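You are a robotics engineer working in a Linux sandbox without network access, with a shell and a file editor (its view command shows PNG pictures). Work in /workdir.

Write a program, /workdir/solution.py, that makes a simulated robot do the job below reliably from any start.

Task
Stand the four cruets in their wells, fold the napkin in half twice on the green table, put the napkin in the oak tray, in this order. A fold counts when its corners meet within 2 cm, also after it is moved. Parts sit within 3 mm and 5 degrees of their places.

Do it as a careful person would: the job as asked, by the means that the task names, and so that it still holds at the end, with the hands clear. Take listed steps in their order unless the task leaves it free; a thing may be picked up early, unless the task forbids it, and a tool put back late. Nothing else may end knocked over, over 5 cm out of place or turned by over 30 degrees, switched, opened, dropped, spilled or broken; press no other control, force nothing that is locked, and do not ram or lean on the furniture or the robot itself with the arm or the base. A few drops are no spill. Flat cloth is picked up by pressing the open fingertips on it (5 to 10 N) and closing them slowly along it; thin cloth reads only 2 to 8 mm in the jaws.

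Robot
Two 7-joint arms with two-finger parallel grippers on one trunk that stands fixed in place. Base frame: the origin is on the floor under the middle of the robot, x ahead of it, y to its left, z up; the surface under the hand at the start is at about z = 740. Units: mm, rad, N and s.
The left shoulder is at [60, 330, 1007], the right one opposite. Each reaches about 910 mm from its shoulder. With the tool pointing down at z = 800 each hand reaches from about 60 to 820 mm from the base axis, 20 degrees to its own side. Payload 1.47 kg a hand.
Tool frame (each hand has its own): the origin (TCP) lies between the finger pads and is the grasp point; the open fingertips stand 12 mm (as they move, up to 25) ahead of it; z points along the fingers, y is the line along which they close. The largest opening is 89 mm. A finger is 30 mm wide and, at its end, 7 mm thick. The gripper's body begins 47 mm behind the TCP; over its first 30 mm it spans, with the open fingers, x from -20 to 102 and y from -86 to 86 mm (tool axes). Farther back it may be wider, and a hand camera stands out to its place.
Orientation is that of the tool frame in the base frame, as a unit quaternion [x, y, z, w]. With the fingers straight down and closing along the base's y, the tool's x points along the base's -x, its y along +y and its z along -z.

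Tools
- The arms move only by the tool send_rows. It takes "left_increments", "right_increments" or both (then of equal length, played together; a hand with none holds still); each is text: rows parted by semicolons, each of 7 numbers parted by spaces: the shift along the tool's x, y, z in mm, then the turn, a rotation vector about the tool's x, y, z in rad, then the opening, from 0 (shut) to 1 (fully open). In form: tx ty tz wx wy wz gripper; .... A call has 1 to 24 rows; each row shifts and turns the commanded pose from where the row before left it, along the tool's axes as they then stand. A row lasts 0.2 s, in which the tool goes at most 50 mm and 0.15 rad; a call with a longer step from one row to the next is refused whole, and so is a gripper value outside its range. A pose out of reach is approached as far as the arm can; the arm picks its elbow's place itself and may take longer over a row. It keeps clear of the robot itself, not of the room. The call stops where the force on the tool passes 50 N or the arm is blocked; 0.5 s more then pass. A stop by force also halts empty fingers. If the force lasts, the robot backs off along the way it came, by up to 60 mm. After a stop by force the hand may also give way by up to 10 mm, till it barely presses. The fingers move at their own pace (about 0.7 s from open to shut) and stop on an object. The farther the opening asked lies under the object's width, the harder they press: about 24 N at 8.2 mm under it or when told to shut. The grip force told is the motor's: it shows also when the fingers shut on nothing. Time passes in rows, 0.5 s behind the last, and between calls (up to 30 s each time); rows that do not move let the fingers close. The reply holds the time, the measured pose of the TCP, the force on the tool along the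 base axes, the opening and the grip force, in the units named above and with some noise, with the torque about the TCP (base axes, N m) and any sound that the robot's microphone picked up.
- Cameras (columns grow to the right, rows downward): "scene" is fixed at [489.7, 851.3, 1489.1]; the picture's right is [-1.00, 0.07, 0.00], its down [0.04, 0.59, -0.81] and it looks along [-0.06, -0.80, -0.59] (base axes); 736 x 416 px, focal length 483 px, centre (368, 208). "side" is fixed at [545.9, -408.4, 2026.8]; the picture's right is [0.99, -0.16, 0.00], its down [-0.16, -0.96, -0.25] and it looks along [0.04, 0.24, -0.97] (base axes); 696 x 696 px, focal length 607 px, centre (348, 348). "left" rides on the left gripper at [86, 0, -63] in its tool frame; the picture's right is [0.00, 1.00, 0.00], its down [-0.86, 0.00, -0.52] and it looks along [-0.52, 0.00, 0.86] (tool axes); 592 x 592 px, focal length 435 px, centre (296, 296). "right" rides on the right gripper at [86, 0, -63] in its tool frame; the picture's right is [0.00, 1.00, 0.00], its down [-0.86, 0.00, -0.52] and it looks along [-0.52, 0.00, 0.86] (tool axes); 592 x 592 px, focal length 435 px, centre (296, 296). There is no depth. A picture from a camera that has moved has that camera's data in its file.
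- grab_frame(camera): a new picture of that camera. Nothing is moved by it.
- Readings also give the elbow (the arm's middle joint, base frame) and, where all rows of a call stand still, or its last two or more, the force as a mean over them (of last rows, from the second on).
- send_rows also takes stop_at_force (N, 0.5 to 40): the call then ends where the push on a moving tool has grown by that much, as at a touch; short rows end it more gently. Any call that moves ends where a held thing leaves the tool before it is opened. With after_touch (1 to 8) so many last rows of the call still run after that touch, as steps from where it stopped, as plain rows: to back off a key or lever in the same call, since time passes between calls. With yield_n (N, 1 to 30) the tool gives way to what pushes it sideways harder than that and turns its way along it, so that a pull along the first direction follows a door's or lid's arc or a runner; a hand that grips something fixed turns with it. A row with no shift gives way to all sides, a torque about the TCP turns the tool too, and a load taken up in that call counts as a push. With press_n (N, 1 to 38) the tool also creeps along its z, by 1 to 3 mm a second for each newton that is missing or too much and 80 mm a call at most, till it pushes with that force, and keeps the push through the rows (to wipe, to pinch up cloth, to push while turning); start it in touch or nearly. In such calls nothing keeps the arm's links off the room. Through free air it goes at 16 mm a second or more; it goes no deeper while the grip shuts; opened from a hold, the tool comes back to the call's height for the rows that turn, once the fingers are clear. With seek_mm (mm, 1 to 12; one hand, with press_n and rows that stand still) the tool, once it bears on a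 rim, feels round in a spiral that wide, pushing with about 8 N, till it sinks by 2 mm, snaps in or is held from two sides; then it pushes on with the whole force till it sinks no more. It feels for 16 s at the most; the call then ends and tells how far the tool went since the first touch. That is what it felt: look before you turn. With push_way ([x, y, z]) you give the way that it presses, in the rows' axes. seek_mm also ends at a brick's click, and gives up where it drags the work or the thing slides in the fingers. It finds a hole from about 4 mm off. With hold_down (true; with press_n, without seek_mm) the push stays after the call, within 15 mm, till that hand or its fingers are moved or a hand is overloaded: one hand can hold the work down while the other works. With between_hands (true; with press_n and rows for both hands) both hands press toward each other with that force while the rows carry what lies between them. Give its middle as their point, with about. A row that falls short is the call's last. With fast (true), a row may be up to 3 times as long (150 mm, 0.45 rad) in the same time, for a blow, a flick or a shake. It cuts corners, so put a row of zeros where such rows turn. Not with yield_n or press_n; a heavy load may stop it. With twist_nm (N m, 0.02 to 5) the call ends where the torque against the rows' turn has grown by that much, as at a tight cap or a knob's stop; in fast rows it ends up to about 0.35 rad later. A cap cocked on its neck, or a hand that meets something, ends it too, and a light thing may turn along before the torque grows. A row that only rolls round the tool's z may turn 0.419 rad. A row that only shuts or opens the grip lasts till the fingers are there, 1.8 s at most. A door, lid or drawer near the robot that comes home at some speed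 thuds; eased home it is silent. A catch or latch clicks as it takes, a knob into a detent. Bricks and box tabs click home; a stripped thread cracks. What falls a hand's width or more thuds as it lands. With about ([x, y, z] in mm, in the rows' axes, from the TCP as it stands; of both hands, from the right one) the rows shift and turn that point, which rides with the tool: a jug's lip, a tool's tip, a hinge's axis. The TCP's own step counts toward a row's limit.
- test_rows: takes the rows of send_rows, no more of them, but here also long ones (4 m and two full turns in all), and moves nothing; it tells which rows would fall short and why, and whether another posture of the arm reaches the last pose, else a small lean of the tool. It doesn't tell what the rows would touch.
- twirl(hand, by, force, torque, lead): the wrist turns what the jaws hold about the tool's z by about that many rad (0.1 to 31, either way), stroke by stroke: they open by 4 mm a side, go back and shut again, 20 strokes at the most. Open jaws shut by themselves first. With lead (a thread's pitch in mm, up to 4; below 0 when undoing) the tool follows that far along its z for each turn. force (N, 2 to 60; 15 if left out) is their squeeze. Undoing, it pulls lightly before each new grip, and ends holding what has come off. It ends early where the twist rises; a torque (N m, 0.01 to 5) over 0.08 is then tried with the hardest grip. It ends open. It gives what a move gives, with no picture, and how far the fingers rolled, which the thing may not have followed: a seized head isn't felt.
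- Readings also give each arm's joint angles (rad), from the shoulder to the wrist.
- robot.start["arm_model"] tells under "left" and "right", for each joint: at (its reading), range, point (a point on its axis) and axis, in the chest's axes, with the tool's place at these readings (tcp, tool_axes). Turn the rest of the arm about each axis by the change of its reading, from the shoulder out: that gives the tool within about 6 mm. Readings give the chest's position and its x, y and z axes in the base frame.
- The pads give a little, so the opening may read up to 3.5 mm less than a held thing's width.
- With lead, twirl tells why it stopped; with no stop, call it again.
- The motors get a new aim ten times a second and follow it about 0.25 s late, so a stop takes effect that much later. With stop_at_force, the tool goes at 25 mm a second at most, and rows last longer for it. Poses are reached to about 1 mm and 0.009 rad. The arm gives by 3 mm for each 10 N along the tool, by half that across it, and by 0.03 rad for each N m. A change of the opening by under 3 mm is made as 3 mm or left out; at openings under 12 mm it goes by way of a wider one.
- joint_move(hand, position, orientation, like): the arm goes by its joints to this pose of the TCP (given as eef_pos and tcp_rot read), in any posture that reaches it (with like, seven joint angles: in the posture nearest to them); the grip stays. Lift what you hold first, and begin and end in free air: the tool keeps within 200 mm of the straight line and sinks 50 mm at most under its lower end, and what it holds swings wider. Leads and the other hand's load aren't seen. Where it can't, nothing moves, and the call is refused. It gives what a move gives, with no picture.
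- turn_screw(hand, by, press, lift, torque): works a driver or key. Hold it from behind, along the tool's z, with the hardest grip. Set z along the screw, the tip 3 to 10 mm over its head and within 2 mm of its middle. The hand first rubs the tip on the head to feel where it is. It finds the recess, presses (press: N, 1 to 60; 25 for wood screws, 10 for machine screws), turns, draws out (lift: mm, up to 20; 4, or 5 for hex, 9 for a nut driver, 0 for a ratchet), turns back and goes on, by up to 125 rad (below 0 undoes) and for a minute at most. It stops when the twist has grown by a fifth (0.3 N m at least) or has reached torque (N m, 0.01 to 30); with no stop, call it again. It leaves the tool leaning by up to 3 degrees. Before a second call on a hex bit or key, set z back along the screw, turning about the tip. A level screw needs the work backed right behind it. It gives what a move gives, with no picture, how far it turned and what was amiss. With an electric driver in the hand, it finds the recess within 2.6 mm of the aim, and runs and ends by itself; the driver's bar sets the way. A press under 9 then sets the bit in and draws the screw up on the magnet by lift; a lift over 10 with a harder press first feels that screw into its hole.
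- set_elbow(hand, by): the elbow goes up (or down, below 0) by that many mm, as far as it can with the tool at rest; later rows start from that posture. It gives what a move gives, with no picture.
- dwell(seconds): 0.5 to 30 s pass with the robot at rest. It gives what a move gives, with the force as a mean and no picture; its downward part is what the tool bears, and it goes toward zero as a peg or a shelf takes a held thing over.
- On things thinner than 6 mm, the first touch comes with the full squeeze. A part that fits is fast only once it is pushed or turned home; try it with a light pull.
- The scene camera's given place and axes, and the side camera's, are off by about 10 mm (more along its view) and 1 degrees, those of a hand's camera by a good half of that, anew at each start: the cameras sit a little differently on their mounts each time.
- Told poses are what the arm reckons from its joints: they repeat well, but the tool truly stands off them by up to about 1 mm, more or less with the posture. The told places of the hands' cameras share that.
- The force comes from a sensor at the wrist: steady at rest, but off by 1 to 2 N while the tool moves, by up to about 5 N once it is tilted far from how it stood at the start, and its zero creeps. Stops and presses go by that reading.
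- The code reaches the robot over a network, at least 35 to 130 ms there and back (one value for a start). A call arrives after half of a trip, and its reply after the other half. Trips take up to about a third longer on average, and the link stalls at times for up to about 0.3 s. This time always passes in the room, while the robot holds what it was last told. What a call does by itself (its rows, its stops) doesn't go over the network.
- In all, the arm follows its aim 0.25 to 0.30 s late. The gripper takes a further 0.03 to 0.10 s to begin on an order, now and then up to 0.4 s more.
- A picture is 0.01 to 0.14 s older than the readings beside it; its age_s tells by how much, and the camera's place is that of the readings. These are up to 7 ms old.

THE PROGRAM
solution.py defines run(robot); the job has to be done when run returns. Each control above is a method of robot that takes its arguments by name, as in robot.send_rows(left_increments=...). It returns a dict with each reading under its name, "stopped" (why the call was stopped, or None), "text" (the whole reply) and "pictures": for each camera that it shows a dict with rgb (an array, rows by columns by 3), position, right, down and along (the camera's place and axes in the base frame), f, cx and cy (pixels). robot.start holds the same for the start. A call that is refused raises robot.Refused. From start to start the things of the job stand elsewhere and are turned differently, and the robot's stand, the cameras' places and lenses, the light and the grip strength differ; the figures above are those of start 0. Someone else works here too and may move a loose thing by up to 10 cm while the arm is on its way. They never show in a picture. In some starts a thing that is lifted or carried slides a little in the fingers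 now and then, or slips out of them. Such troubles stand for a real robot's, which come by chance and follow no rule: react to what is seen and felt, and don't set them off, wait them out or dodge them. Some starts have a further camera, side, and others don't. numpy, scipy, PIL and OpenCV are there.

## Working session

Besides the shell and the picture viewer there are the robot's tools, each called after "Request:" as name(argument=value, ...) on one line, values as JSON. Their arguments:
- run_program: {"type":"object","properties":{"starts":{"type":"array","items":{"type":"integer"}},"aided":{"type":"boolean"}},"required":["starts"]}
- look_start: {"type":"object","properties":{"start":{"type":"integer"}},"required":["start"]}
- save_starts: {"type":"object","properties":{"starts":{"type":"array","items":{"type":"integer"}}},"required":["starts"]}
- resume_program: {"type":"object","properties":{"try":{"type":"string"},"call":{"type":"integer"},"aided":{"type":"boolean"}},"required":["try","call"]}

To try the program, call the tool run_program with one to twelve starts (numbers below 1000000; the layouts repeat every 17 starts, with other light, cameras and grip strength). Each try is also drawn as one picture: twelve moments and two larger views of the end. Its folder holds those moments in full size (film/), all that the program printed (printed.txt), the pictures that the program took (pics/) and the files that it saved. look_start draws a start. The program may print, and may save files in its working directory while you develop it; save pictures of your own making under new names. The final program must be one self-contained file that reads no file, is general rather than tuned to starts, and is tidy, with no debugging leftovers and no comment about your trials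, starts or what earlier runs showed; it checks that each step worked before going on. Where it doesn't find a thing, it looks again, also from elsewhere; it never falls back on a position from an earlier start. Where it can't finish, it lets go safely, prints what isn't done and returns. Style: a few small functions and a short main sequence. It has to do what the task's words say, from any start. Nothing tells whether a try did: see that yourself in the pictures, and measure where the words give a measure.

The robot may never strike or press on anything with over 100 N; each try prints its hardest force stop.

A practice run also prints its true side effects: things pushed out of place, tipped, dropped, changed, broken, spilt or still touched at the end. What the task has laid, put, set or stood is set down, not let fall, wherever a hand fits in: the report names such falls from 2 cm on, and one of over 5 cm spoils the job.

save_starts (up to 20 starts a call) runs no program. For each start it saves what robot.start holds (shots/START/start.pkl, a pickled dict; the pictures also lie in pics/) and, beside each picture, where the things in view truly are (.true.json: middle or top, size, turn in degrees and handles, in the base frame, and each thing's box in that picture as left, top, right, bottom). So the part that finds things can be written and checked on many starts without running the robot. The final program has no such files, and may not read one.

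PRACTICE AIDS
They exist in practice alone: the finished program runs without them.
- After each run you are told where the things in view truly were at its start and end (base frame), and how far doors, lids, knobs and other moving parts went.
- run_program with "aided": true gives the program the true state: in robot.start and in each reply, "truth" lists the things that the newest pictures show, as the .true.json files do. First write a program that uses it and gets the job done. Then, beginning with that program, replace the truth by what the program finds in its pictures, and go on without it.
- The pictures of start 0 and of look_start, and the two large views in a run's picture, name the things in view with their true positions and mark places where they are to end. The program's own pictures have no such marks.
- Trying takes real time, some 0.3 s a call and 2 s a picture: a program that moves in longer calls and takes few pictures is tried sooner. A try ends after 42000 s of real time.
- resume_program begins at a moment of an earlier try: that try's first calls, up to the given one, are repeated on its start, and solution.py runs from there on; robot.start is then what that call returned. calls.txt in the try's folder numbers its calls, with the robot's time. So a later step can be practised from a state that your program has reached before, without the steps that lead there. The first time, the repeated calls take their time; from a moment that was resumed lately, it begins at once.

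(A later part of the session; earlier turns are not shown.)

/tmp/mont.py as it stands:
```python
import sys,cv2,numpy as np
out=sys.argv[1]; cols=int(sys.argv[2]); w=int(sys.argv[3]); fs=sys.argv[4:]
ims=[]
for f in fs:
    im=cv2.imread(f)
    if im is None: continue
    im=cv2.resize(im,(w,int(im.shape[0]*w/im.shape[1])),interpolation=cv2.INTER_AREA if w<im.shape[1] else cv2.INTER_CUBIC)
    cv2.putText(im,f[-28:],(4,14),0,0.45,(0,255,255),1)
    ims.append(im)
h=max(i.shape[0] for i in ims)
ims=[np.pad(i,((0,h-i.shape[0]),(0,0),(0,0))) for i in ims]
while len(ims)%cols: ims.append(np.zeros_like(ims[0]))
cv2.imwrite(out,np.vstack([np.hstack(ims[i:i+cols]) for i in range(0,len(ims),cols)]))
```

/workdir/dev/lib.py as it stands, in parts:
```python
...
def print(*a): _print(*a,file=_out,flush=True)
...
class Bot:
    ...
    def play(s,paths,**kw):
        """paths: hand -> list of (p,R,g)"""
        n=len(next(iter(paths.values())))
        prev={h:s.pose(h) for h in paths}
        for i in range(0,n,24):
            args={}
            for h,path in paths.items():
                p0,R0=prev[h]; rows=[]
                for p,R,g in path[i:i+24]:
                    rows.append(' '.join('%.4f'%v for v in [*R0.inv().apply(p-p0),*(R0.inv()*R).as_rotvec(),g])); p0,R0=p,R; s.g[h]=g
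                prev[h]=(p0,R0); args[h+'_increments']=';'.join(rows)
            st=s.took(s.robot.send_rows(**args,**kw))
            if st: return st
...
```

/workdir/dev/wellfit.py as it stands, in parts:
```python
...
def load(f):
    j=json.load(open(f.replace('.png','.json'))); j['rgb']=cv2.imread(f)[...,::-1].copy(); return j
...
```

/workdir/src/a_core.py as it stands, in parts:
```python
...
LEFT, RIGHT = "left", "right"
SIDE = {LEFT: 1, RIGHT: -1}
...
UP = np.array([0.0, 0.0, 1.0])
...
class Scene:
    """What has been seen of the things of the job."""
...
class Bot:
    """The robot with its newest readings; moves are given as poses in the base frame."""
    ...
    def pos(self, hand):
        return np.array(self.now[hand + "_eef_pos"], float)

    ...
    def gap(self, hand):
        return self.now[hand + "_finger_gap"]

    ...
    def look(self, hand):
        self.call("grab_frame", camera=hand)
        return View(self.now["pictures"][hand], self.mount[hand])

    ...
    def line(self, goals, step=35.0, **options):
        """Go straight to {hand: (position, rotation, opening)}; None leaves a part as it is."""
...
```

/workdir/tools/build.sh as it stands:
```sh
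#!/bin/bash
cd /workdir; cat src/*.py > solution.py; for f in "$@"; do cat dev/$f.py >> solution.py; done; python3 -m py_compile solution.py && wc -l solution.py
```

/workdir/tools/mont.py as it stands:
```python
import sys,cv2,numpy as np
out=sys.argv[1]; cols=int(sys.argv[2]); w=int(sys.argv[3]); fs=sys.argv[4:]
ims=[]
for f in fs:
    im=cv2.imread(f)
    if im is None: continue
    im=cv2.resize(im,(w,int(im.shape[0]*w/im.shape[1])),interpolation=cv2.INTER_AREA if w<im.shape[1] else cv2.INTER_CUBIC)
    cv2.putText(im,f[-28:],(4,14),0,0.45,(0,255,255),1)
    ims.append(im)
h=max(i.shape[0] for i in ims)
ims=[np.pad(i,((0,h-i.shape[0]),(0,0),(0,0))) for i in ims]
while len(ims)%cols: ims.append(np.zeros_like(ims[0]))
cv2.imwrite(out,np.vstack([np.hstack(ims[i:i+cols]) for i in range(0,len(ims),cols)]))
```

Request:
run_program(starts=[3565,3566,3567,3568,3569,3570,3571,3572,3573,3574,3575,3576])

```text
start 3565: the program ran to its end; ended at 449 s after 295 calls; force stops 0; side effects: none; picture: runs/045_start3565/film.png
truly, at the start (base frame, mm): salt shaker middle [403.0, 198.0, 771.0], turned -10.0 degrees; pepper shaker middle [772.0, 210.0, 773.0], turned -160.0 degrees; vinegar cruet middle [435.0, 279.0, 785.0], turned -93.0 degrees; oil cruet middle [553.0, 280.0, 785.0], turned 90.0 degrees; napkin middle [595.0, -18.0, 741.0], its own corners [[786.0, -160.0, 741.0], [736.0, 173.0, 741.0], [404.0, 122.0, 741.0], [450.0, -205.0, 741.0]], 100% lying open; green table top [745.0, -83.0, 740.0], turned 90.0 degrees; oak tray top [524.0, -380.0, 748.0], turned 90.0 degrees; oak tray middle [560.0, -380.0, 752.0], turned -90.0 degrees
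truly, at the end (base frame, mm): salt shaker middle [681.0, -283.0, 779.0], turned -16.0 degrees; pepper shaker middle [680.0, -337.0, 781.0], turned -172.0 degrees; vinegar cruet middle [682.0, -400.0, 793.0], turned -107.0 degrees; oil cruet middle [682.0, -468.0, 793.0], turned 70.0 degrees; napkin middle [525.0, -377.0, 750.0], its own corners [[449.0, -294.0, 750.0], [447.0, -293.0, 751.0], [446.0, -293.0, 752.0], [449.0, -296.0, 749.0]], 26% lying open; green table top [745.0, -83.0, 740.0], turned 90.0 degrees; oak tray top [525.0, -380.0, 748.0], turned 90.0 degrees; oak tray middle [561.0, -380.0, 752.0], turned -90.0 degrees; tray leaflet middle [935.0, -325.0, 873.0], turned -95.0 degrees
The cruets stand in their wells and the folded napkin lies in the tray.

start 3566: the program ran to its end; ended at 500 s after 342 calls; force stops 0; side effects: none; picture: runs/045_start3566/film.png
truly, at the start (base frame, mm): salt shaker middle [390.0, 163.0, 771.0], turned -85.0 degrees; pepper shaker middle [387.0, 339.0, 773.0], turned -53.0 degrees; vinegar cruet middle [343.0, 250.0, 785.0], turned -61.0 degrees; oil cruet middle [699.0, 331.0, 785.0], turned 25.0 degrees; napkin middle [417.0, -29.0, 741.0], its own corners [[605.0, -175.0, 741.0], [562.0, 158.0, 741.0], [229.0, 115.0, 741.0], [268.0, -213.0, 741.0]], 100% lying open; green table top [595.0, -83.0, 740.0], turned 90.0 degrees; oak tray top [374.0, -380.0, 748.0], turned 90.0 degrees; oak tray middle [410.0, -380.0, 752.0], turned -90.0 degrees
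truly, at the end (base frame, mm): salt shaker middle [530.0, -283.0, 779.0], turned -81.0 degrees; pepper shaker middle [530.0, -339.0, 781.0], turned -98.0 degrees; vinegar cruet middle [529.0, -400.0, 793.0], turned -58.0 degrees; oil cruet middle [530.0, -468.0, 793.0], turned 11.0 degrees; napkin middle [375.0, -378.0, 750.0], its own corners [[298.0, -295.0, 750.0], [296.0, -295.0, 751.0], [295.0, -295.0, 752.0], [299.0, -299.0, 749.0]], 26% lying open; green table top [595.0, -83.0, 740.0], turned 90.0 degrees; oak tray top [374.0, -380.0, 748.0], turned 90.0 degrees; oak tray middle [410.0, -380.0, 752.0], turned -90.0 degrees; tray leaflet middle [771.0, -316.0, 873.0], turned -97.0 degrees
The cruets stand in their wells and the folded napkin lies in the tray.

start 3567: the program ran to its end; ended at 420 s after 291 calls; force stops 0; side effects: none; picture: runs/045_start3567/film.png
truly, at the start (base frame, mm): salt shaker middle [550.0, 281.0, 771.0], turned -129.0 degrees; pepper shaker middle [653.0, 342.0, 773.0], turned 91.0 degrees; vinegar cruet middle [408.0, 330.0, 785.0], turned 124.0 degrees; oil cruet middle [737.0, 279.0, 785.0], turned -90.0 degrees; napkin middle [521.0, 6.0, 741.0], its own corners [[701.0, -150.0, 741.0], [675.0, 186.0, 741.0], [341.0, 160.0, 741.0], [363.0, -170.0, 741.0]], 100% lying open; green table top [695.0, -33.0, 740.0], turned 90.0 degrees; oak tray top [474.0, -330.0, 748.0], turned 90.0 degrees; oak tray middle [510.0, -330.0, 752.0], turned -90.0 degrees
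truly, at the end (base frame, mm): salt shaker middle [630.0, -232.0, 779.0], turned -147.0 degrees; pepper shaker middle [631.0, -289.0, 781.0], turned 66.0 degrees; vinegar cruet middle [630.0, -349.0, 793.0], turned 108.0 degrees; oil cruet middle [630.0, -417.0, 793.0], turned -107.0 degrees; napkin middle [476.0, -329.0, 750.0], its own corners [[400.0, -245.0, 749.0], [398.0, -245.0, 750.0], [396.0, -245.0, 751.0], [399.0, -249.0, 749.0]], 26% lying open; green table top [695.0, -33.0, 740.0], turned 90.0 degrees; oak tray top [474.0, -330.0, 748.0], turned 90.0 degrees; oak tray middle [510.0, -330.0, 752.0], turned -90.0 degrees; tray leaflet middle [841.0, -302.0, 873.0], turned -93.0 degrees
The cruets stand in their wells and the folded napkin lies in the tray.

start 3568: the program ran to its end; ended at 398 s after 259 calls; force stops 0; side effects: none; picture: runs/045_start3568/film.png
truly, at the start (base frame, mm): salt shaker middle [736.0, 235.0, 771.0], turned -85.0 degrees; pepper shaker middle [496.0, 252.0, 773.0], turned -148.0 degrees; vinegar cruet middle [276.0, 271.0, 785.0], turned 28.0 degrees; oil cruet middle [433.0, 206.0, 785.0], turned -1.0 degrees; napkin middle [419.0, -33.0, 741.0], its own corners [[617.0, -167.0, 741.0], [552.0, 164.0, 741.0], [223.0, 98.0, 741.0], [283.0, -227.0, 741.0]], 100% lying open; green table top [595.0, -83.0, 740.0], turned 90.0 degrees; oak tray top [374.0, -380.0, 748.0], turned 90.0 degrees; oak tray middle [410.0, -380.0, 752.0], turned -90.0 degrees
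truly, at the end (base frame, mm): salt shaker middle [530.0, -281.0, 779.0], turned -175.0 degrees; pepper shaker middle [530.0, -336.0, 781.0], turned 124.0 degrees; vinegar cruet middle [531.0, -399.0, 793.0], turned 28.0 degrees; oil cruet middle [531.0, -466.0, 793.0], turned 5.0 degrees; napkin middle [376.0, -378.0, 750.0], its own corners [[298.0, -296.0, 749.0], [295.0, -296.0, 750.0], [294.0, -297.0, 751.0], [296.0, -303.0, 749.0]], 27% lying open; green table top [595.0, -83.0, 740.0], turned 90.0 degrees; oak tray top [374.0, -380.0, 748.0], turned 90.0 degrees; oak tray middle [410.0, -380.0, 752.0], turned -90.0 degrees; tray leaflet middle [796.0, -339.0, 873.0], turned -75.0 degrees
The cruets stand in their wells and the folded napkin lies in the tray.

start 3569: the program ran to its end; ended at 418 s after 291 calls; force stops 0; side effects: none; picture: runs/045_start3569/film.png
truly, at the start (base frame, mm): salt shaker middle [389.0, 217.0, 771.0], turned 177.0 degrees; pepper shaker middle [458.0, 300.0, 773.0], turned -67.0 degrees; vinegar cruet middle [601.0, 383.0, 785.0], turned -100.0 degrees; oil cruet middle [683.0, 265.0, 785.0], turned 56.0 degrees; napkin middle [578.0, 68.0, 742.0], its own corners [[768.0, -73.0, 741.0], [723.0, 249.0, 741.0], [390.0, 204.0, 740.0], [432.0, -116.0, 741.0]], 98% lying open; green table top [745.0, -33.0, 740.0], turned 90.0 degrees; oak tray top [524.0, -330.0, 748.0], turned 90.0 degrees; oak tray middle [560.0, -330.0, 752.0], turned -90.0 degrees
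truly, at the end (base frame, mm): salt shaker middle [680.0, -232.0, 779.0], turned 169.0 degrees; pepper shaker middle [680.0, -286.0, 781.0], turned -84.0 degrees; vinegar cruet middle [680.0, -346.0, 793.0], turned -126.0 degrees; oil cruet middle [681.0, -415.0, 793.0], turned 34.0 degrees; napkin middle [523.0, -326.0, 750.0], its own corners [[447.0, -242.0, 749.0], [444.0, -242.0, 751.0], [444.0, -242.0, 752.0], [447.0, -246.0, 749.0]], 26% lying open; green table top [745.0, -33.0, 740.0], turned 90.0 degrees; oak tray top [524.0, -329.0, 748.0], turned 90.0 degrees; oak tray middle [560.0, -329.0, 752.0], turned -90.0 degrees; tray leaflet middle [978.0, -222.0, 873.0], turned -94.0 degrees
The cruets stand in their wells and the folded napkin lies in the tray.

start 3570: the program ran to its end; ended at 412 s after 274 calls; force stops 0; side effects: none; picture: runs/045_start3570/film.png
truly, at the start (base frame, mm): salt shaker middle [670.0, 241.0, 771.0], turned 95.0 degrees; pepper shaker middle [401.0, 217.0, 773.0], turned 11.0 degrees; vinegar cruet middle [487.0, 240.0, 785.0], turned -128.0 degrees; oil cruet middle [587.0, 194.0, 785.0], turned 138.0 degrees; napkin middle [531.0, -85.0, 741.0], its own corners [[723.0, -226.0, 741.0], [671.0, 106.0, 741.0], [339.0, 54.0, 741.0], [387.0, -273.0, 741.0]], 100% lying open; green table top [695.0, -133.0, 740.0], turned 90.0 degrees; oak tray top [474.0, -430.0, 748.0], turned 90.0 degrees; oak tray middle [510.0, -430.0, 752.0], turned -90.0 degrees
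truly, at the end (base frame, mm): salt shaker middle [632.0, -332.0, 779.0], turned 60.0 degrees; pepper shaker middle [631.0, -389.0, 781.0], turned 10.0 degrees; vinegar cruet middle [632.0, -450.0, 793.0], turned -144.0 degrees; oil cruet middle [632.0, -516.0, 793.0], turned 123.0 degrees; napkin middle [475.0, -431.0, 750.0], its own corners [[399.0, -347.0, 750.0], [397.0, -347.0, 751.0], [396.0, -346.0, 752.0], [400.0, -351.0, 749.0]], 26% lying open; green table top [695.0, -133.0, 740.0], turned 90.0 degrees; oak tray top [475.0, -430.0, 748.0], turned 90.0 degrees; oak tray middle [511.0, -430.0, 752.0], turned -90.0 degrees; tray leaflet middle [906.0, -317.0, 873.0], turned -104.0 degrees
The cruets stand in their wells and the folded napkin lies in the tray.

start 3571: the program ran to its end; ended at 553 s after 340 calls; force stops 0; side effects: none; picture: runs/045_start3571/film.png
truly, at the start (base frame, mm): salt shaker middle [371.0, 152.0, 771.0], turned -142.0 degrees; pepper shaker middle [664.0, 115.0, 773.0], turned 132.0 degrees; vinegar cruet middle [674.0, 187.0, 785.0], turned 78.0 degrees; oil cruet middle [439.0, 161.0, 785.0], turned 8.0 degrees; napkin middle [467.0, -134.0, 741.0], its own corners [[650.0, -287.0, 741.0], [619.0, 48.0, 741.0], [284.0, 17.0, 741.0], [312.0, -313.0, 741.0]], 100% lying open; green table top [645.0, -183.0, 740.0], turned 90.0 degrees; oak tray top [424.0, -480.0, 748.0], turned 90.0 degrees; oak tray middle [460.0, -480.0, 752.0], turned -90.0 degrees
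truly, at the end (base frame, mm): salt shaker middle [580.0, -383.0, 779.0], turned 122.0 degrees; pepper shaker middle [580.0, -437.0, 781.0], turned 105.0 degrees; vinegar cruet middle [580.0, -499.0, 793.0], turned 45.0 degrees; oil cruet middle [579.0, -565.0, 793.0], turned 12.0 degrees; napkin middle [422.0, -478.0, 750.0], its own corners [[344.0, -395.0, 749.0], [342.0, -394.0, 751.0], [341.0, -395.0, 752.0], [344.0, -400.0, 749.0]], 26% lying open; green table top [645.0, -183.0, 740.0], turned 90.0 degrees; oak tray top [424.0, -480.0, 748.0], turned 90.0 degrees; oak tray middle [460.0, -480.0, 752.0], turned -90.0 degrees; tray leaflet middle [832.0, -409.0, 873.0], turned -76.0 degrees
The cruets stand in their wells and the folded napkin lies in the tray.

start 3572: the program ran to its end; ended at 491 s after 319 calls; force stops 0; side effects: none; picture: runs/045_start3572/film.png
truly, at the start (base frame, mm): salt shaker middle [296.0, 328.0, 771.0], turned -48.0 degrees; pepper shaker middle [296.0, 390.0, 773.0], turned -177.0 degrees; vinegar cruet middle [480.0, 376.0, 785.0], turned 64.0 degrees; oil cruet middle [706.0, 302.0, 785.0], turned 84.0 degrees; napkin middle [445.0, 82.0, 741.0], its own corners [[636.0, -60.0, 741.0], [586.0, 272.0, 741.0], [254.0, 222.0, 741.0], [300.0, -106.0, 741.0]], 100% lying open; green table top [595.0, 17.0, 740.0], turned 90.0 degrees; oak tray top [374.0, -280.0, 748.0], turned 90.0 degrees; oak tray middle [410.0, -280.0, 752.0], turned -90.0 degrees
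truly, at the end (base frame, mm): salt shaker middle [531.0, -182.0, 779.0], turned -83.0 degrees; pepper shaker middle [531.0, -238.0, 781.0], turned 140.0 degrees; vinegar cruet middle [530.0, -299.0, 793.0], turned 35.0 degrees; oil cruet middle [531.0, -366.0, 793.0], turned 67.0 degrees; napkin middle [520.0, 88.0, 750.0], its own corners [[536.0, 204.0, 741.0], [508.0, 204.0, 741.0], [422.0, 161.0, 741.0], [415.0, 137.0, 741.0]], 29% lying open; green table top [595.0, 17.0, 740.0], turned 90.0 degrees; oak tray top [374.0, -280.0, 748.0], turned 90.0 degrees
Stopped: the corners of the second fold do not meet. Not done: fold it in half again; put it in the tray.

start 3573: the program ran to its end; ended at 561 s after 350 calls; force stops 0; side effects: none; picture: runs/045_start3573/film.png
truly, at the start (base frame, mm): salt shaker middle [350.0, 285.0, 771.0], turned 160.0 degrees; pepper shaker middle [638.0, 226.0, 773.0], turned -82.0 degrees; vinegar cruet middle [701.0, 211.0, 785.0], turned -20.0 degrees; oil cruet middle [471.0, 261.0, 785.0], turned -67.0 degrees; napkin middle [494.0, -27.0, 741.0], its own corners [[690.0, -162.0, 741.0], [627.0, 168.0, 741.0], [298.0, 106.0, 741.0], [356.0, -219.0, 741.0]], 100% lying open; green table top [695.0, -83.0, 740.0], turned 90.0 degrees; oak tray top [474.0, -380.0, 748.0], turned 90.0 degrees; oak tray middle [510.0, -380.0, 752.0], turned -90.0 degrees
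truly, at the end (base frame, mm): salt shaker middle [630.0, -283.0, 779.0], turned 151.0 degrees; pepper shaker middle [631.0, -338.0, 781.0], turned -91.0 degrees; vinegar cruet middle [630.0, -399.0, 793.0], turned 33.0 degrees; oil cruet middle [631.0, -467.0, 793.0], turned -78.0 degrees; napkin middle [474.0, -379.0, 750.0], its own corners [[398.0, -296.0, 750.0], [395.0, -296.0, 751.0], [393.0, -296.0, 752.0], [399.0, -301.0, 749.0]], 26% lying open; green table top [695.0, -83.0, 740.0], turned 90.0 degrees; oak tray top [474.0, -380.0, 748.0], turned 90.0 degrees; oak tray middle [510.0, -380.0, 752.0], turned -90.0 degrees; tray leaflet middle [867.0, -306.0, 873.0], turned -92.0 degrees
The cruets stand in their wells and the folded napkin lies in the tray.

start 3574: the program ran to its end; ended at 448 s after 313 calls; force stops 0; side effects: none; picture: runs/045_start3574/film.png
truly, at the start (base frame, mm): salt shaker middle [575.0, 254.0, 771.0], turned 114.0 degrees; pepper shaker middle [456.0, 369.0, 773.0], turned 58.0 degrees; vinegar cruet middle [428.0, 229.0, 785.0], turned -125.0 degrees; oil cruet middle [605.0, 356.0, 785.0], turned -62.0 degrees; napkin middle [563.0, 6.0, 741.0], its own corners [[766.0, -120.0, 741.0], [689.0, 204.0, 741.0], [362.0, 130.0, 741.0], [434.0, -193.0, 741.0]], 100% lying open; green table top [745.0, -33.0, 740.0], turned 90.0 degrees; oak tray top [524.0, -330.0, 748.0], turned 90.0 degrees
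truly, at the end (base frame, mm): salt shaker middle [681.0, -232.0, 779.0], turned 90.0 degrees; pepper shaker middle [681.0, -288.0, 781.0], turned 24.0 degrees; vinegar cruet middle [680.0, -349.0, 793.0], turned -121.0 degrees; oil cruet middle [681.0, -416.0, 793.0], turned -88.0 degrees; napkin middle [524.0, -328.0, 750.0], its own corners [[447.0, -245.0, 750.0], [446.0, -247.0, 750.0], [444.0, -245.0, 751.0], [447.0, -248.0, 749.0]], 26% lying open; green table top [745.0, -33.0, 740.0], turned 90.0 degrees; oak tray top [524.0, -330.0, 748.0], turned 90.0 degrees; oak tray middle [560.0, -330.0, 752.0], turned -90.0 degrees; tray leaflet middle [968.0, -187.0, 873.0], turned -73.0 degrees
The cruets stand in their wells and the folded napkin lies in the tray.

start 3575: the program ran to its end; ended at 376 s after 260 calls; force stops 0; side effects: none; picture: runs/045_start3575/film.png
truly, at the start (base frame, mm): salt shaker middle [573.0, 268.0, 771.0], turned 22.0 degrees; pepper shaker middle [443.0, 366.0, 773.0], turned 58.0 degrees; vinegar cruet middle [382.0, 187.0, 785.0], turned 175.0 degrees; oil cruet middle [310.0, 232.0, 785.0], turned -35.0 degrees; napkin middle [445.0, -18.0, 741.0], its own corners [[636.0, -160.0, 741.0], [586.0, 172.0, 741.0], [254.0, 122.0, 741.0], [300.0, -206.0, 741.0]], 100% lying open; green table top [595.0, -83.0, 740.0], turned 90.0 degrees; oak tray top [374.0, -380.0, 748.0], turned 90.0 degrees; oak tray middle [410.0, -380.0, 752.0], turned -90.0 degrees; tray leaflet middle [770.0, -247.0, 873.0], turned -98.0 degrees
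truly, at the end (base frame, mm): salt shaker middle [530.0, -282.0, 779.0], turned -2.0 degrees; pepper shaker middle [529.0, -338.0, 781.0], turned 23.0 degrees; vinegar cruet middle [530.0, -401.0, 793.0], turned 146.0 degrees; oil cruet middle [531.0, -468.0, 793.0], turned -31.0 degrees; napkin middle [374.0, -378.0, 750.0], its own corners [[298.0, -294.0, 749.0], [297.0, -293.0, 751.0], [296.0, -293.0, 752.0], [299.0, -299.0, 749.0]], 26% lying open; green table top [595.0, -83.0, 740.0], turned 90.0 degrees; oak tray top [374.0, -380.0, 748.0], turned 90.0 degrees; oak tray middle [410.0, -380.0, 752.0], turned -90.0 degrees; tray leaflet middle [770.0, -247.0, 873.0], turned -98.0 degrees
The cruets stand in their wells and the folded napkin lies in the tray.

start 3576: the program ran to its end; ended at 439 s after 308 calls; force stops 0; side effects: none; picture: runs/045_start3576/film.png
truly, at the start (base frame, mm): salt shaker middle [663.0, 227.0, 771.0], turned 57.0 degrees; pepper shaker middle [487.0, 255.0, 773.0], turned 172.0 degrees; vinegar cruet middle [361.0, 366.0, 785.0], turned -7.0 degrees; oil cruet middle [251.0, 401.0, 785.0], turned -129.0 degrees; napkin middle [408.0, 55.0, 741.0], its own corners [[592.0, -96.0, 741.0], [558.0, 238.0, 741.0], [224.0, 204.0, 741.0], [254.0, -125.0, 741.0]], 100% lying open; green table top [595.0, -33.0, 740.0], turned 90.0 degrees; oak tray top [374.0, -330.0, 748.0], turned 90.0 degrees; oak tray middle [410.0, -330.0, 752.0], turned -90.0 degrees; tray leaflet middle [780.0, -297.0, 873.0], turned -95.0 degrees
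truly, at the end (base frame, mm): salt shaker middle [530.0, -231.0, 779.0], turned 44.0 degrees; pepper shaker middle [530.0, -286.0, 781.0], turned 156.0 degrees; vinegar cruet middle [529.0, -347.0, 793.0], turned -50.0 degrees; oil cruet middle [530.0, -414.0, 793.0], turned 173.0 degrees; napkin middle [375.0, -326.0, 750.0], its own corners [[301.0, -241.0, 749.0], [298.0, -241.0, 750.0], [297.0, -241.0, 751.0], [299.0, -244.0, 749.0]], 26% lying open; green table top [595.0, -33.0, 740.0], turned 90.0 degrees; oak tray top [374.0, -329.0, 748.0], turned 90.0 degrees; oak tray middle [410.0, -329.0, 752.0], turned -90.0 degrees; tray leaflet middle [780.0, -297.0, 873.0], turned -95.0 degrees
The cruets stand in their wells and the folded napkin lies in the tray.
```

```bash
cd /workdir; ls runs/045_start3572/pics | tail -12 | tr '\n' ' '; tail -75 runs/045_start3572/calls.txt | awk '{printf "%s:%s:%s  ",$1,$2,substr($4,1,5)}'; python3 tools/mont.py /tmp/m.png 2 560 $(ls runs/045_start3572/pics/*.png | tail -4)
```

```text
264_right.json 264_right.png 270_right.json 270_right.png 290_right.json 290_right.png 314_right.json 314_right.png 331_right.json 331_right.png 359_right.json 359_right.png 245:351.9:send_  246:353.3:send_  247:355.6:send_  248:357.0:joint  249:359.2:joint  250:361.4:joint  251:361.6:grab_  252:364.4:joint  253:365.6:joint  254:367.8:joint  255:369.7:joint  256:370.9:joint  257:372.2:joint  258:375.0:send_  259:376.5:send_  260:378.3:send_  261:380.1:send_  262:387.8:send_  263:390.2:send_  264:391.6:send_  265:392.7:send_  266:394.7:send_  267:397.6:send_  268:399.6:joint  269:401.4:joint  270:402.6:joint  271:404.2:joint  272:405.3:joint  273:406.6:joint  274:406.8:grab_  275:409.2:joint  276:411.1:joint  277:412.4:joint  278:413.9:joint  279:415.6:send_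  280:416.7:send_  281:417.9:send_  282:419.6:send_  283:420.5:send_  284:421.5:send_  285:423.0:send_  286:424.4:joint  287:426.7:joint  288:428.6:joint  289:430.5:joint  290:430.6:grab_  291:432.6:joint  292:433.8:joint  293:436.8:joint  294:438.8:joint  295:440.1:joint  296:441.2:joint  297:444.1:send_  298:445.4:send_  299:446.4:send_  300:448.5:send_  301:461.0:send_  302:463.6:send_  303:465.7:send_  304:469.1:send_  305:470.4:send_  306:471.9:send_  307:473.4:send_  308:477.1:send_  309:479.5:joint  310:482.0:joint  311:483.6:joint  312:484.8:joint  313:486.0:joint  314:487.2:joint  315:487.4:grab_  316:488.6:send_  317:489.4:send_  318:490.3:send_  319:491.2:send_  
```

View /tmp/m.png

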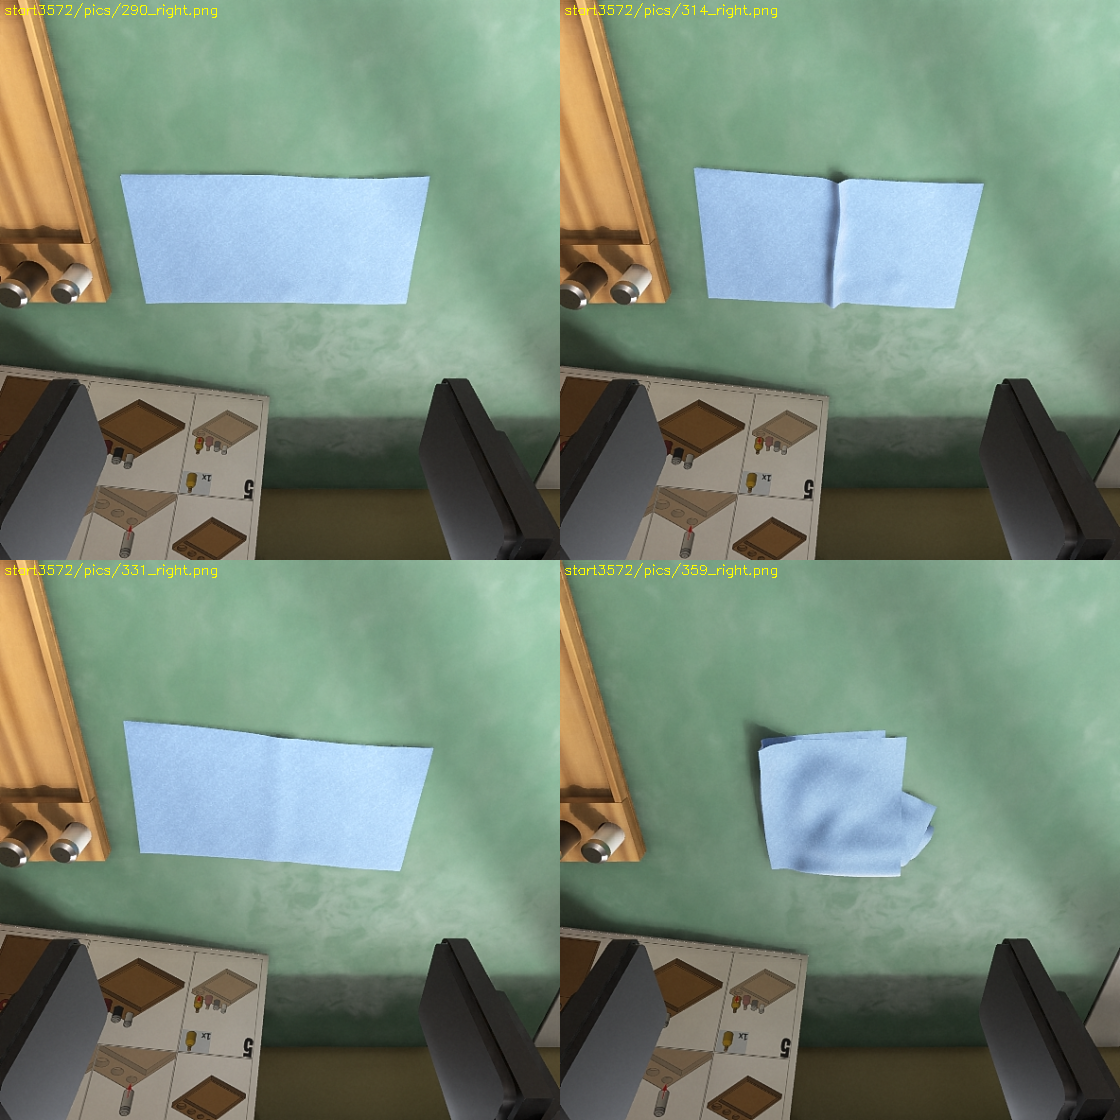

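```bash
cd /workdir && cat > dev/e29.py <<'E'


def _peek(bot,tag):
    v=bot.look(RIGHT); t=K.get('napkin')
    print(tag,'gaps',bot.gap(LEFT),bot.gap(RIGHT),bot.now['left_grasp_force'],bot.now['right_grasp_force'],t and np.array(t['own_corners']).astype(int).tolist())

def _run(robot):
    bot,scene=Bot(robot),Scene(); _B[0]=bot
    bot.asked={LEFT:0,RIGHT:0}
    _peek(bot,'0')
    for h in (15,15,15,25,30,76):
        bot.line({hand: (bot.pos(hand) + UP * h, None, None) for hand in SIDE}, step=30)
        _peek(bot,'+%d'%h)
E
tools/build.sh log e29
```

```text
1281 solution.py
```

Request:
resume_program(try="045_start3572", call=301, aided=true)

```text
start 3572: the program ran to its end; ended at 469 s after 13 calls; force stops 0; side effects: tt napkin is still touched; picture: runs/046_start3572/film.png
truly, at the start (base frame, mm): salt shaker middle [296.0, 328.0, 771.0], turned -48.0 degrees; pepper shaker middle [296.0, 390.0, 773.0], turned -177.0 degrees; vinegar cruet middle [480.0, 376.0, 785.0], turned 64.0 degrees; oil cruet middle [706.0, 302.0, 785.0], turned 84.0 degrees; napkin middle [445.0, 82.0, 741.0], its own corners [[636.0, -60.0, 741.0], [586.0, 272.0, 741.0], [254.0, 222.0, 741.0], [300.0, -106.0, 741.0]], 100% lying open; green table top [595.0, 17.0, 740.0], turned 90.0 degrees; oak tray top [374.0, -280.0, 748.0], turned 90.0 degrees; oak tray middle [410.0, -280.0, 752.0], turned -90.0 degrees
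truly, at the end (base frame, mm): salt shaker middle [531.0, -182.0, 779.0], turned -83.0 degrees; pepper shaker middle [531.0, -238.0, 781.0], turned 140.0 degrees; vinegar cruet middle [530.0, -299.0, 793.0], turned 35.0 degrees; oil cruet middle [531.0, -366.0, 793.0], turned 67.0 degrees; napkin middle [508.0, 54.0, 832.0], its own corners [[476.0, 36.0, 741.0], [459.0, 92.0, 741.0], [419.0, 67.0, 763.0], [422.0, 29.0, 767.0]], 9% lying open; green table top [595.0, 17.0, 740.0], turned 90.0 degrees; oak tray top [374.0, -280.0, 748.0], turned 90.0 degrees; tray leaflet middle [816.0, -183.0, 873.0], turned -99.0 degrees; oak tray middle [410.0, -280.0, 752.0], turned -90.0 degrees
```

```bash
cd /workdir; cat runs/046_start3572/log.txt | cut -c1-200; python3 tools/mont.py /tmp/m.png 3 440 $(ls runs/046_start3572/pics/*.png | head -6)
```

```text
0 gaps 2.8 5.9 27.9 22.6 [[401, -85, 741], [439, 207, 741], [439, 210, 741], [401, -82, 742]]
+15 gaps 2.8 2.5 28.2 11.5 [[403, -89, 741], [434, 208, 741], [433, 210, 741], [403, -86, 741]]
+15 gaps 2.8 2.5 27.9 11.6 [[403, -88, 741], [435, 206, 741], [434, 208, 742], [403, -84, 742]]
+15 gaps 2.8 2.5 28.2 12.1 [[406, -82, 741], [434, 200, 741], [433, 202, 742], [405, -78, 742]]
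+25 gaps 2.8 2.5 27.6 11.9 [[409, -65, 741], [430, 180, 741], [429, 182, 742], [408, -61, 742]]
+30 gaps 2.8 2.5 28.0 11.6 [[408, -26, 741], [427, 149, 741], [426, 150, 742], [407, -24, 741]]
+76 gaps 2.8 2.5 27.7 11.4 [[476, 36, 741], [459, 92, 741], [420, 61, 763], [423, 27, 767]]
END real 764 t 468.8 TRUE pairs 60 54 all 79 top 929 [[476, 36], [459, 92], [420, 61], [423, 27]]
```

View /tmp/m.png

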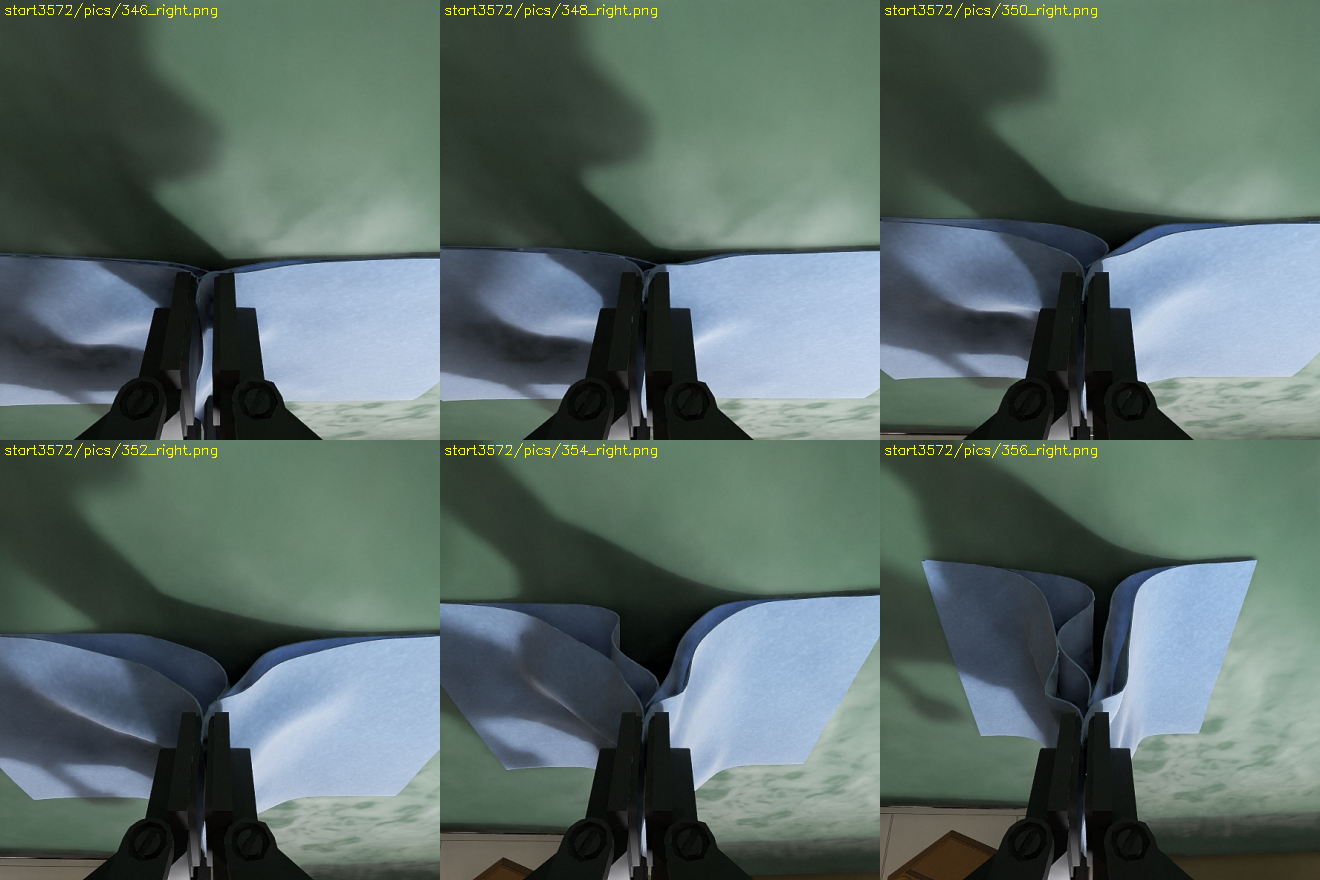

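```bash
cd /workdir && python3 - <<'E'
import glob,re
out=[]
for d in sorted(glob.glob('runs/0[2-4]*')):
    try: A=open(d+'/all.txt').read().split('\n'); L=open(d+'/log.txt').read().split('\n')
    except Exception: continue
    spots=[(int(l.split()[0]),l) for l in L if ' spot_cloth ' in l and 'TRUE' in l]
    for i,l in enumerate(A):
        if "['lay']" in l and "['lay']" not in A[i-1]:
            g=re.findall(r'gap ([\d.]+) ([\d.]+)',l)
            if len(g)<2: continue
            pre={}
            for p in A[max(0,i-6):i]:
                for h,a,b in re.findall(r' ([lr]) \[[^]]*\] F \[[^]]*\] gap ([\d.]+) ([\d.]+)',p): pre[h]=(a,b)
            hands=re.findall(r' ([lr]) \[',l); post=dict(zip(hands,g))
            n=int(l.split()[0]); nx=[s for c,s in spots if c>n]
            if not nx: continue
            m=re.search(r'pairs (\d+) (\d+) all (\d+)',nx[0]); a,b,al=map(int,m.groups())
            xs=re.findall(r' [lr] \[([\d.-]+), ([\d.-]+)',l); pack=abs(float(xs[0][1])-float(xs[1][1]))<100
            if pack: out.append((float(post['r'][0]),d[5:8]+d[-5:],pre.get('l'),pre.get('r'),post['l'],post['r'],al))
out.sort()
print(len(out))
for o in out: print(o[1],'pre',*o[2],'|',*o[3],' post',*o[4],'|',*o[5],' T',o[6])
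E
```

```text
39
036t3513 pre 3.1 23.4 | 2.1 21.7  post 3.1 22.6 | 2.1 21.6  T 109
033t3453 pre 3.1 21.3 | 4.5 24.6  post 3.1 20.9 | 2.4 19.6  T 132
039t3521 pre 3.2 20.8 | 3.2 21.2  post 3.2 20.9 | 2.8 21.4  T 50
041t3548 pre 2.9 27.8 | 3.2 27.9  post 2.9 27.5 | 3.2 28.1  T 14
025t3308 pre 2.6 28.1 | 4.0 23.0  post 2.6 28.1 | 3.3 21.9  T 14
025t3310 pre 3.3 27.6 | 3.3 28.4  post 3.3 27.9 | 3.3 27.6  T 11
041t3544 pre 3.0 17.4 | 3.4 28.2  post 3.0 17.1 | 3.4 28.5  T 13
039t3523 pre 3.2 16.9 | 3.5 22.4  post 3.2 17.9 | 3.5 22.0  T 11
039t3538 pre 3.3 19.4 | 3.5 27.6  post 3.3 19.6 | 3.5 27.9  T 11
041t3541 pre 2.9 24.5 | 3.5 24.1  post 2.9 23.4 | 3.5 23.7  T 10
025t3299 pre 3.2 16.7 | 3.6 27.6  post 2.8 27.8 | 3.6 28.0  T 13
025t3304 pre 3.2 28.1 | 3.6 27.8  post 3.2 28.1 | 3.6 27.5  T 11
025t3305 pre 3.6 19.0 | 3.6 28.3  post 3.6 20.0 | 3.6 27.5  T 18
025t3313 pre 3.6 17.3 | 3.6 28.0  post 3.6 17.9 | 3.6 27.7  T 14
033t3455 pre 8.4 27.7 | 3.6 22.5  post 2.4 11.5 | 3.6 23.2  T 173
033t3457 pre 2.9 27.8 | 4.1 28.4  post 2.9 28.3 | 3.6 27.7  T 11
039t3518 pre 3.2 17.9 | 4.4 18.6  post 3.2 17.8 | 3.6 16.6  T 12
039t3530 pre 2.8 27.7 | 3.9 27.9  post 2.8 28.2 | 3.6 27.9  T 15
041t3542 pre 3.1 19.7 | 3.6 28.0  post 3.1 18.8 | 3.6 27.8  T 14
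041t3543 pre 3.1 22.9 | 5.5 20.1  post 2.9 21.0 | 3.6 28.2  T 13
041t3546 pre 2.8 27.6 | 4.0 23.4  post 2.8 27.8 | 3.6 22.0  T 12
041t3549 pre 3.2 18.2 | 3.6 28.3  post 3.2 18.6 | 3.6 28.1  T 11
041t3550 pre 3.6 18.3 | 3.6 24.9  post 3.1 18.1 | 3.6 24.9  T 17
041t3552 pre 3.2 19.9 | 3.6 28.1  post 3.2 19.4 | 3.6 28.3  T 13
041t3551 pre 3.7 21.1 | 3.7 27.7  post 3.3 19.5 | 3.7 27.8  T 9
025t3301 pre 2.7 28.0 | 5.1 21.7  post 2.7 27.9 | 3.9 18.4  T 10
025t3303 pre 3.1 27.5 | 3.9 28.1  post 3.1 27.7 | 3.9 28.0  T 10
039t3525 pre 2.9 27.8 | 3.9 27.7  post 2.9 28.4 | 3.9 28.4  T 12
041t3547 pre 3.1 25.7 | 3.9 27.8  post 2.8 25.4 | 3.9 28.4  T 14
025t3312 pre 2.8 28.1 | 4.0 27.9  post 2.8 28.3 | 4.0 28.2  T 15
039t3527 pre 2.9 20.4 | 4.0 15.2  post 2.9 20.7 | 4.0 16.1  T 10
041t3545 pre 2.8 28.3 | 4.4 22.3  post 2.8 27.8 | 4.0 20.2  T 11
025t3298 pre 3.3 28.0 | 4.4 26.5  post 3.3 28.1 | 4.1 25.1  T 12
039t3516 pre 3.3 20.4 | 4.1 20.7  post 3.3 20.6 | 4.1 21.0  T 15
039t3528 pre 2.7 27.9 | 4.4 27.8  post 2.7 28.2 | 4.1 28.0  T 10
025t3300 pre 3.1 26.0 | 4.4 17.2  post 2.7 25.0 | 4.4 17.3  T 211
025t3306 pre 2.8 26.8 | 5.2 18.8  post 2.8 26.4 | 4.4 16.6  T 16
037t3513 pre 2.8 22.8 | 4.9 15.0  post 3.1 22.8 | 4.5 14.5  T 13
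031t3438 pre 3.0 28.0 | 5.9 22.4  post 3.0 28.4 | 4.8 19.0  T 34
```

```bash
cd /workdir && sed -E 's/ el \[[^]]*\] q \[[^]]*\]//g' runs/046_start3572/all.txt | cut -c1-200; python3 -c "
import json; print(json.load(open('runs/046_start3572/meta.json'))[0]['pos'])"; for s in 3541 3546 3550; do grep -E "\['(pinch|squeeze|take_pack)'\]|\['lay'\]" runs/041_start$s/all.txt | sed -E 's/ el \[[^]]*\] q \[[^]]*\]//g; s/send_rows //' | cut -c1-170 | awk '/pinch/{n=3} n-->0' ; done
```

```text
2 462.8 [] send_rows l [570.5, 46.3, 770.4] F [0.1, 0.1, -0.1] gap 2.8 28.2 r [435.1, 60.8, 773.1] F [-0.3, 0.6, -0.5] gap 2.5 11.5
4 463.9 [] send_rows l [569.9, 45.9, 785.8] F [0.1, -0.2, -0.2] gap 2.8 27.9 r [434.7, 60.2, 787.8] F [-0.2, 0.2, -0.3] gap 2.5 11.6
6 464.9 [] send_rows l [569.8, 46.2, 800.5] F [0.0, 0.0, 0.3] gap 2.8 28.2 r [435.0, 60.3, 803.0] F [-0.3, 0.1, -0.6] gap 2.5 12.1
8 466.1 [] send_rows l [569.6, 45.4, 825.5] F [0.3, 0.0, 0.0] gap 2.8 27.6 r [435.0, 61.1, 828.8] F [0.0, 0.3, -0.8] gap 2.5 11.9
10 467.1 [] send_rows l [569.2, 46.3, 855.1] F [0.1, 0.3, -0.3] gap 2.8 28.0 r [435.5, 60.3, 857.8] F [0.0, 0.6, -0.2] gap 2.5 11.6
12 468.8 [] send_rows l [569.6, 46.2, 932.1] F [0.4, -0.3, 0.1] gap 2.8 27.7 r [435.2, 60.7, 934.3] F [0.0, 0.7, -0.4] gap 2.5 11.4
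[438.1, 64.1, 769.5]
214 267.4 ['pinch'] l [424.7, 119.2, 765.8] F [0.4, -0.1, 5.5] gap 1.9 24.0 r [466.1, -156.8, 765.9] F [-0.5, 0.6, 5.6] gap 1.9 24.0
215 269.3 ['lay'] l [423.3, 120.6, 938.8] F [0.0, -0.2, -0.1] gap 1.9 24.0 r [464.5, -156.1, 939.2] F [-0.3, 0.2, -0.4] gap 1.9 24.1
216 270.9 ['lay'] l [334.8, 155.1, 939.9] F [0.2, -0.3, -0.4] gap 1.9 24.0 r [335.6, -135.3, 939.6] F [0.0, 0.3, -0.3] gap 1.9 23.7
236 311.5 ['pinch'] l [575.5, 3.9, 767.7] F [1.2, -0.3, 15.9] gap 2.9 24.5 r [437.6, 11.8, 768.2] F [-0.6, -0.2, 16.8] gap 8.3 2.7
237 318.7 ['squeeze'] r [438.2, 11.8, 769.3] F [-0.6, -0.2, 2.0] gap 4.8 6.8
238 320.9 ['squeeze'] r [437.9, 12.9, 769.4] F [-0.1, -0.3, 0.4] gap 3.5 24.1
265 362.4 ['pinch'] r [512.8, -16.0, 767.8] F [-0.5, -2.8, 13.5] gap 6.4 18.1
266 363.9 ['take_pack'] r [508.9, -25.3, 782.5] F [-0.2, 0.1, -0.2] gap 3.5 24.3
182 246.3 ['pinch'] l [381.5, 59.7, 765.9] F [-1.4, 1.8, 7.6] gap 2.4 3.3 r [438.1, -214.8, 765.7] F [-0.6, 0.1, 5.8] gap 2.4 4.7
183 248.1 ['squeeze'] l [381.6, 59.8, 766.2] F [0.0, 0.6, -0.3] gap 2.0 27.6 r [438.1, -214.8, 766.1] F [-0.1, -0.3, 0.0] gap 2.0 28.0
184 249.9 ['lay'] l [378.8, 60.6, 937.9] F [-0.4, 0.4, -0.7] gap 2.0 27.7 r [437.3, -215.4, 938.1] F [0.2, -0.2, -0.3] gap 2.0 28.1
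206 293.9 ['pinch'] l [573.5, 4.9, 768.0] F [0.7, 0.7, 15.6] gap 4.8 3.4 r [435.1, 11.7, 768.1] F [-0.8, 0.1, 16.3] gap 4.0 23.4
207 296.3 ['squeeze'] l [573.8, 5.3, 768.2] F [-0.3, 0.9, 0.0] gap 2.8 27.6
208 298.1 ['lay'] l [573.6, 7.5, 932.2] F [-0.2, 0.8, -0.5] gap 2.8 27.8 r [433.0, 8.5, 933.6] F [0.3, -0.5, -0.4] gap 3.6 22.0
233 338.1 ['pinch'] r [509.7, -20.4, 767.8] F [0.3, -2.9, 12.9] gap 7.6 19.3
234 339.7 ['take_pack'] r [505.8, -29.2, 782.1] F [-0.3, -0.1, -0.2] gap 3.2 27.6
268 340.8 ['pinch'] l [509.9, 148.0, 765.6] F [-0.9, -0.1, 7.0] gap 2.0 25.1 r [530.8, -134.5, 766.2] F [1.1, -0.1, 4.9] gap 2.0 25.0
269 342.6 ['lay'] l [508.8, 148.6, 938.1] F [-0.1, -0.4, -0.5] gap 2.0 24.2 r [530.0, -135.4, 938.8] F [1.1, 0.1, 0.1] gap 2.0 24.8
270 344.6 ['lay'] l [335.5, 155.0, 940.7] F [-0.2, -0.5, -0.3] gap 2.0 25.0 r [335.3, -135.9, 940.1] F [0.8, 0.4, -0.3] gap 2.0 24.6
288 382.4 ['pinch'] l [573.1, 5.0, 767.3] F [-0.2, 0.8, 16.8] gap 3.6 18.3 r [434.4, 14.2, 769.1] F [-0.5, 0.9, 16.3] gap 7.6 3.9
289 385.0 ['squeeze'] r [434.4, 13.8, 769.3] F [0.9, -0.2, 0.3] gap 3.6 24.9
290 387.6 ['lay'] l [572.5, 6.8, 931.7] F [0.0, -0.6, -0.5] gap 3.1 18.1 r [433.9, 10.7, 933.7] F [0.6, -0.1, 0.0] gap 3.6 24.9
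312 425.3 ['pinch'] r [509.3, -19.2, 768.4] F [0.3, -2.7, 13.5] gap 6.7 19.6
313 426.8 ['take_pack'] r [504.5, -28.2, 782.6] F [0.4, 0.2, 0.0] gap 3.6 25.3
```

```bash
cd /workdir && python3 - <<'E'
import glob,re
f1=[];tp=[]
for d in sorted(glob.glob('runs/0[2-4]*')):
    try: A=open(d+'/all.txt').read().split('\n')
    except Exception: continue
    for i,l in enumerate(A):
        g=[tuple(map(float,x)) for x in re.findall(r'gap ([\d.]+) ([\d.]+)',l)]
        if "['lay']" in l and "['lay']" not in A[i-1] and len(g)==2:
            xs=re.findall(r' [lr] \[([\d.-]+), ([\d.-]+)',l)
            if abs(float(xs[0][1])-float(xs[1][1]))>100: f1+= [(*x,d[5:8]) for x in g]
        if "['take_pack']" in l and ("['pinch']" in A[i-1] or "['squeeze']" in A[i-1]): tp.append((*g[0],d[5:8]))
print(len(f1),'fold1 lowest gap',sorted(f1)[:4],'highest',sorted(f1)[-4:],'lowest force',sorted(f1,key=lambda x:x[1])[:6])
print(len(tp),'take lowest gap',sorted(tp)[:5],'highest',sorted(tp)[-3:],'lowest force',sorted(tp,key=lambda x:x[1])[:6])
E
```

```text
230 fold1 lowest gap [(1.6, 27.7, '031'), (1.8, 19.9, '031'), (1.9, 17.5, '030'), (1.9, 18.0, '030')] highest [(4.4, 28.1, '031'), (4.7, 28.1, '031'), (4.9, 22.6, '031'), (4.9, 23.2, '031')] lowest force [(2.4, 6.4, '033'), (2.0, 14.2, '040'), (2.8, 16.5, '031'), (2.4, 16.7, '031'), (2.2, 17.1, '039'), (1.9, 17.5, '030')]
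23 take lowest gap [(2.8, 27.7, '025'), (3.1, 28.1, '041'), (3.1, 28.2, '041'), (3.2, 26.7, '025'), (3.2, 27.4, '025')] highest [(3.6, 25.3, '041'), (3.6, 27.9, '041'), (4.5, 8.0, '025')] lowest force [(4.5, 8.0, '025'), (3.4, 16.6, '041'), (3.5, 24.3, '041'), (3.6, 25.3, '041'), (3.2, 26.7, '025'), (3.2, 27.4, '025')]
```

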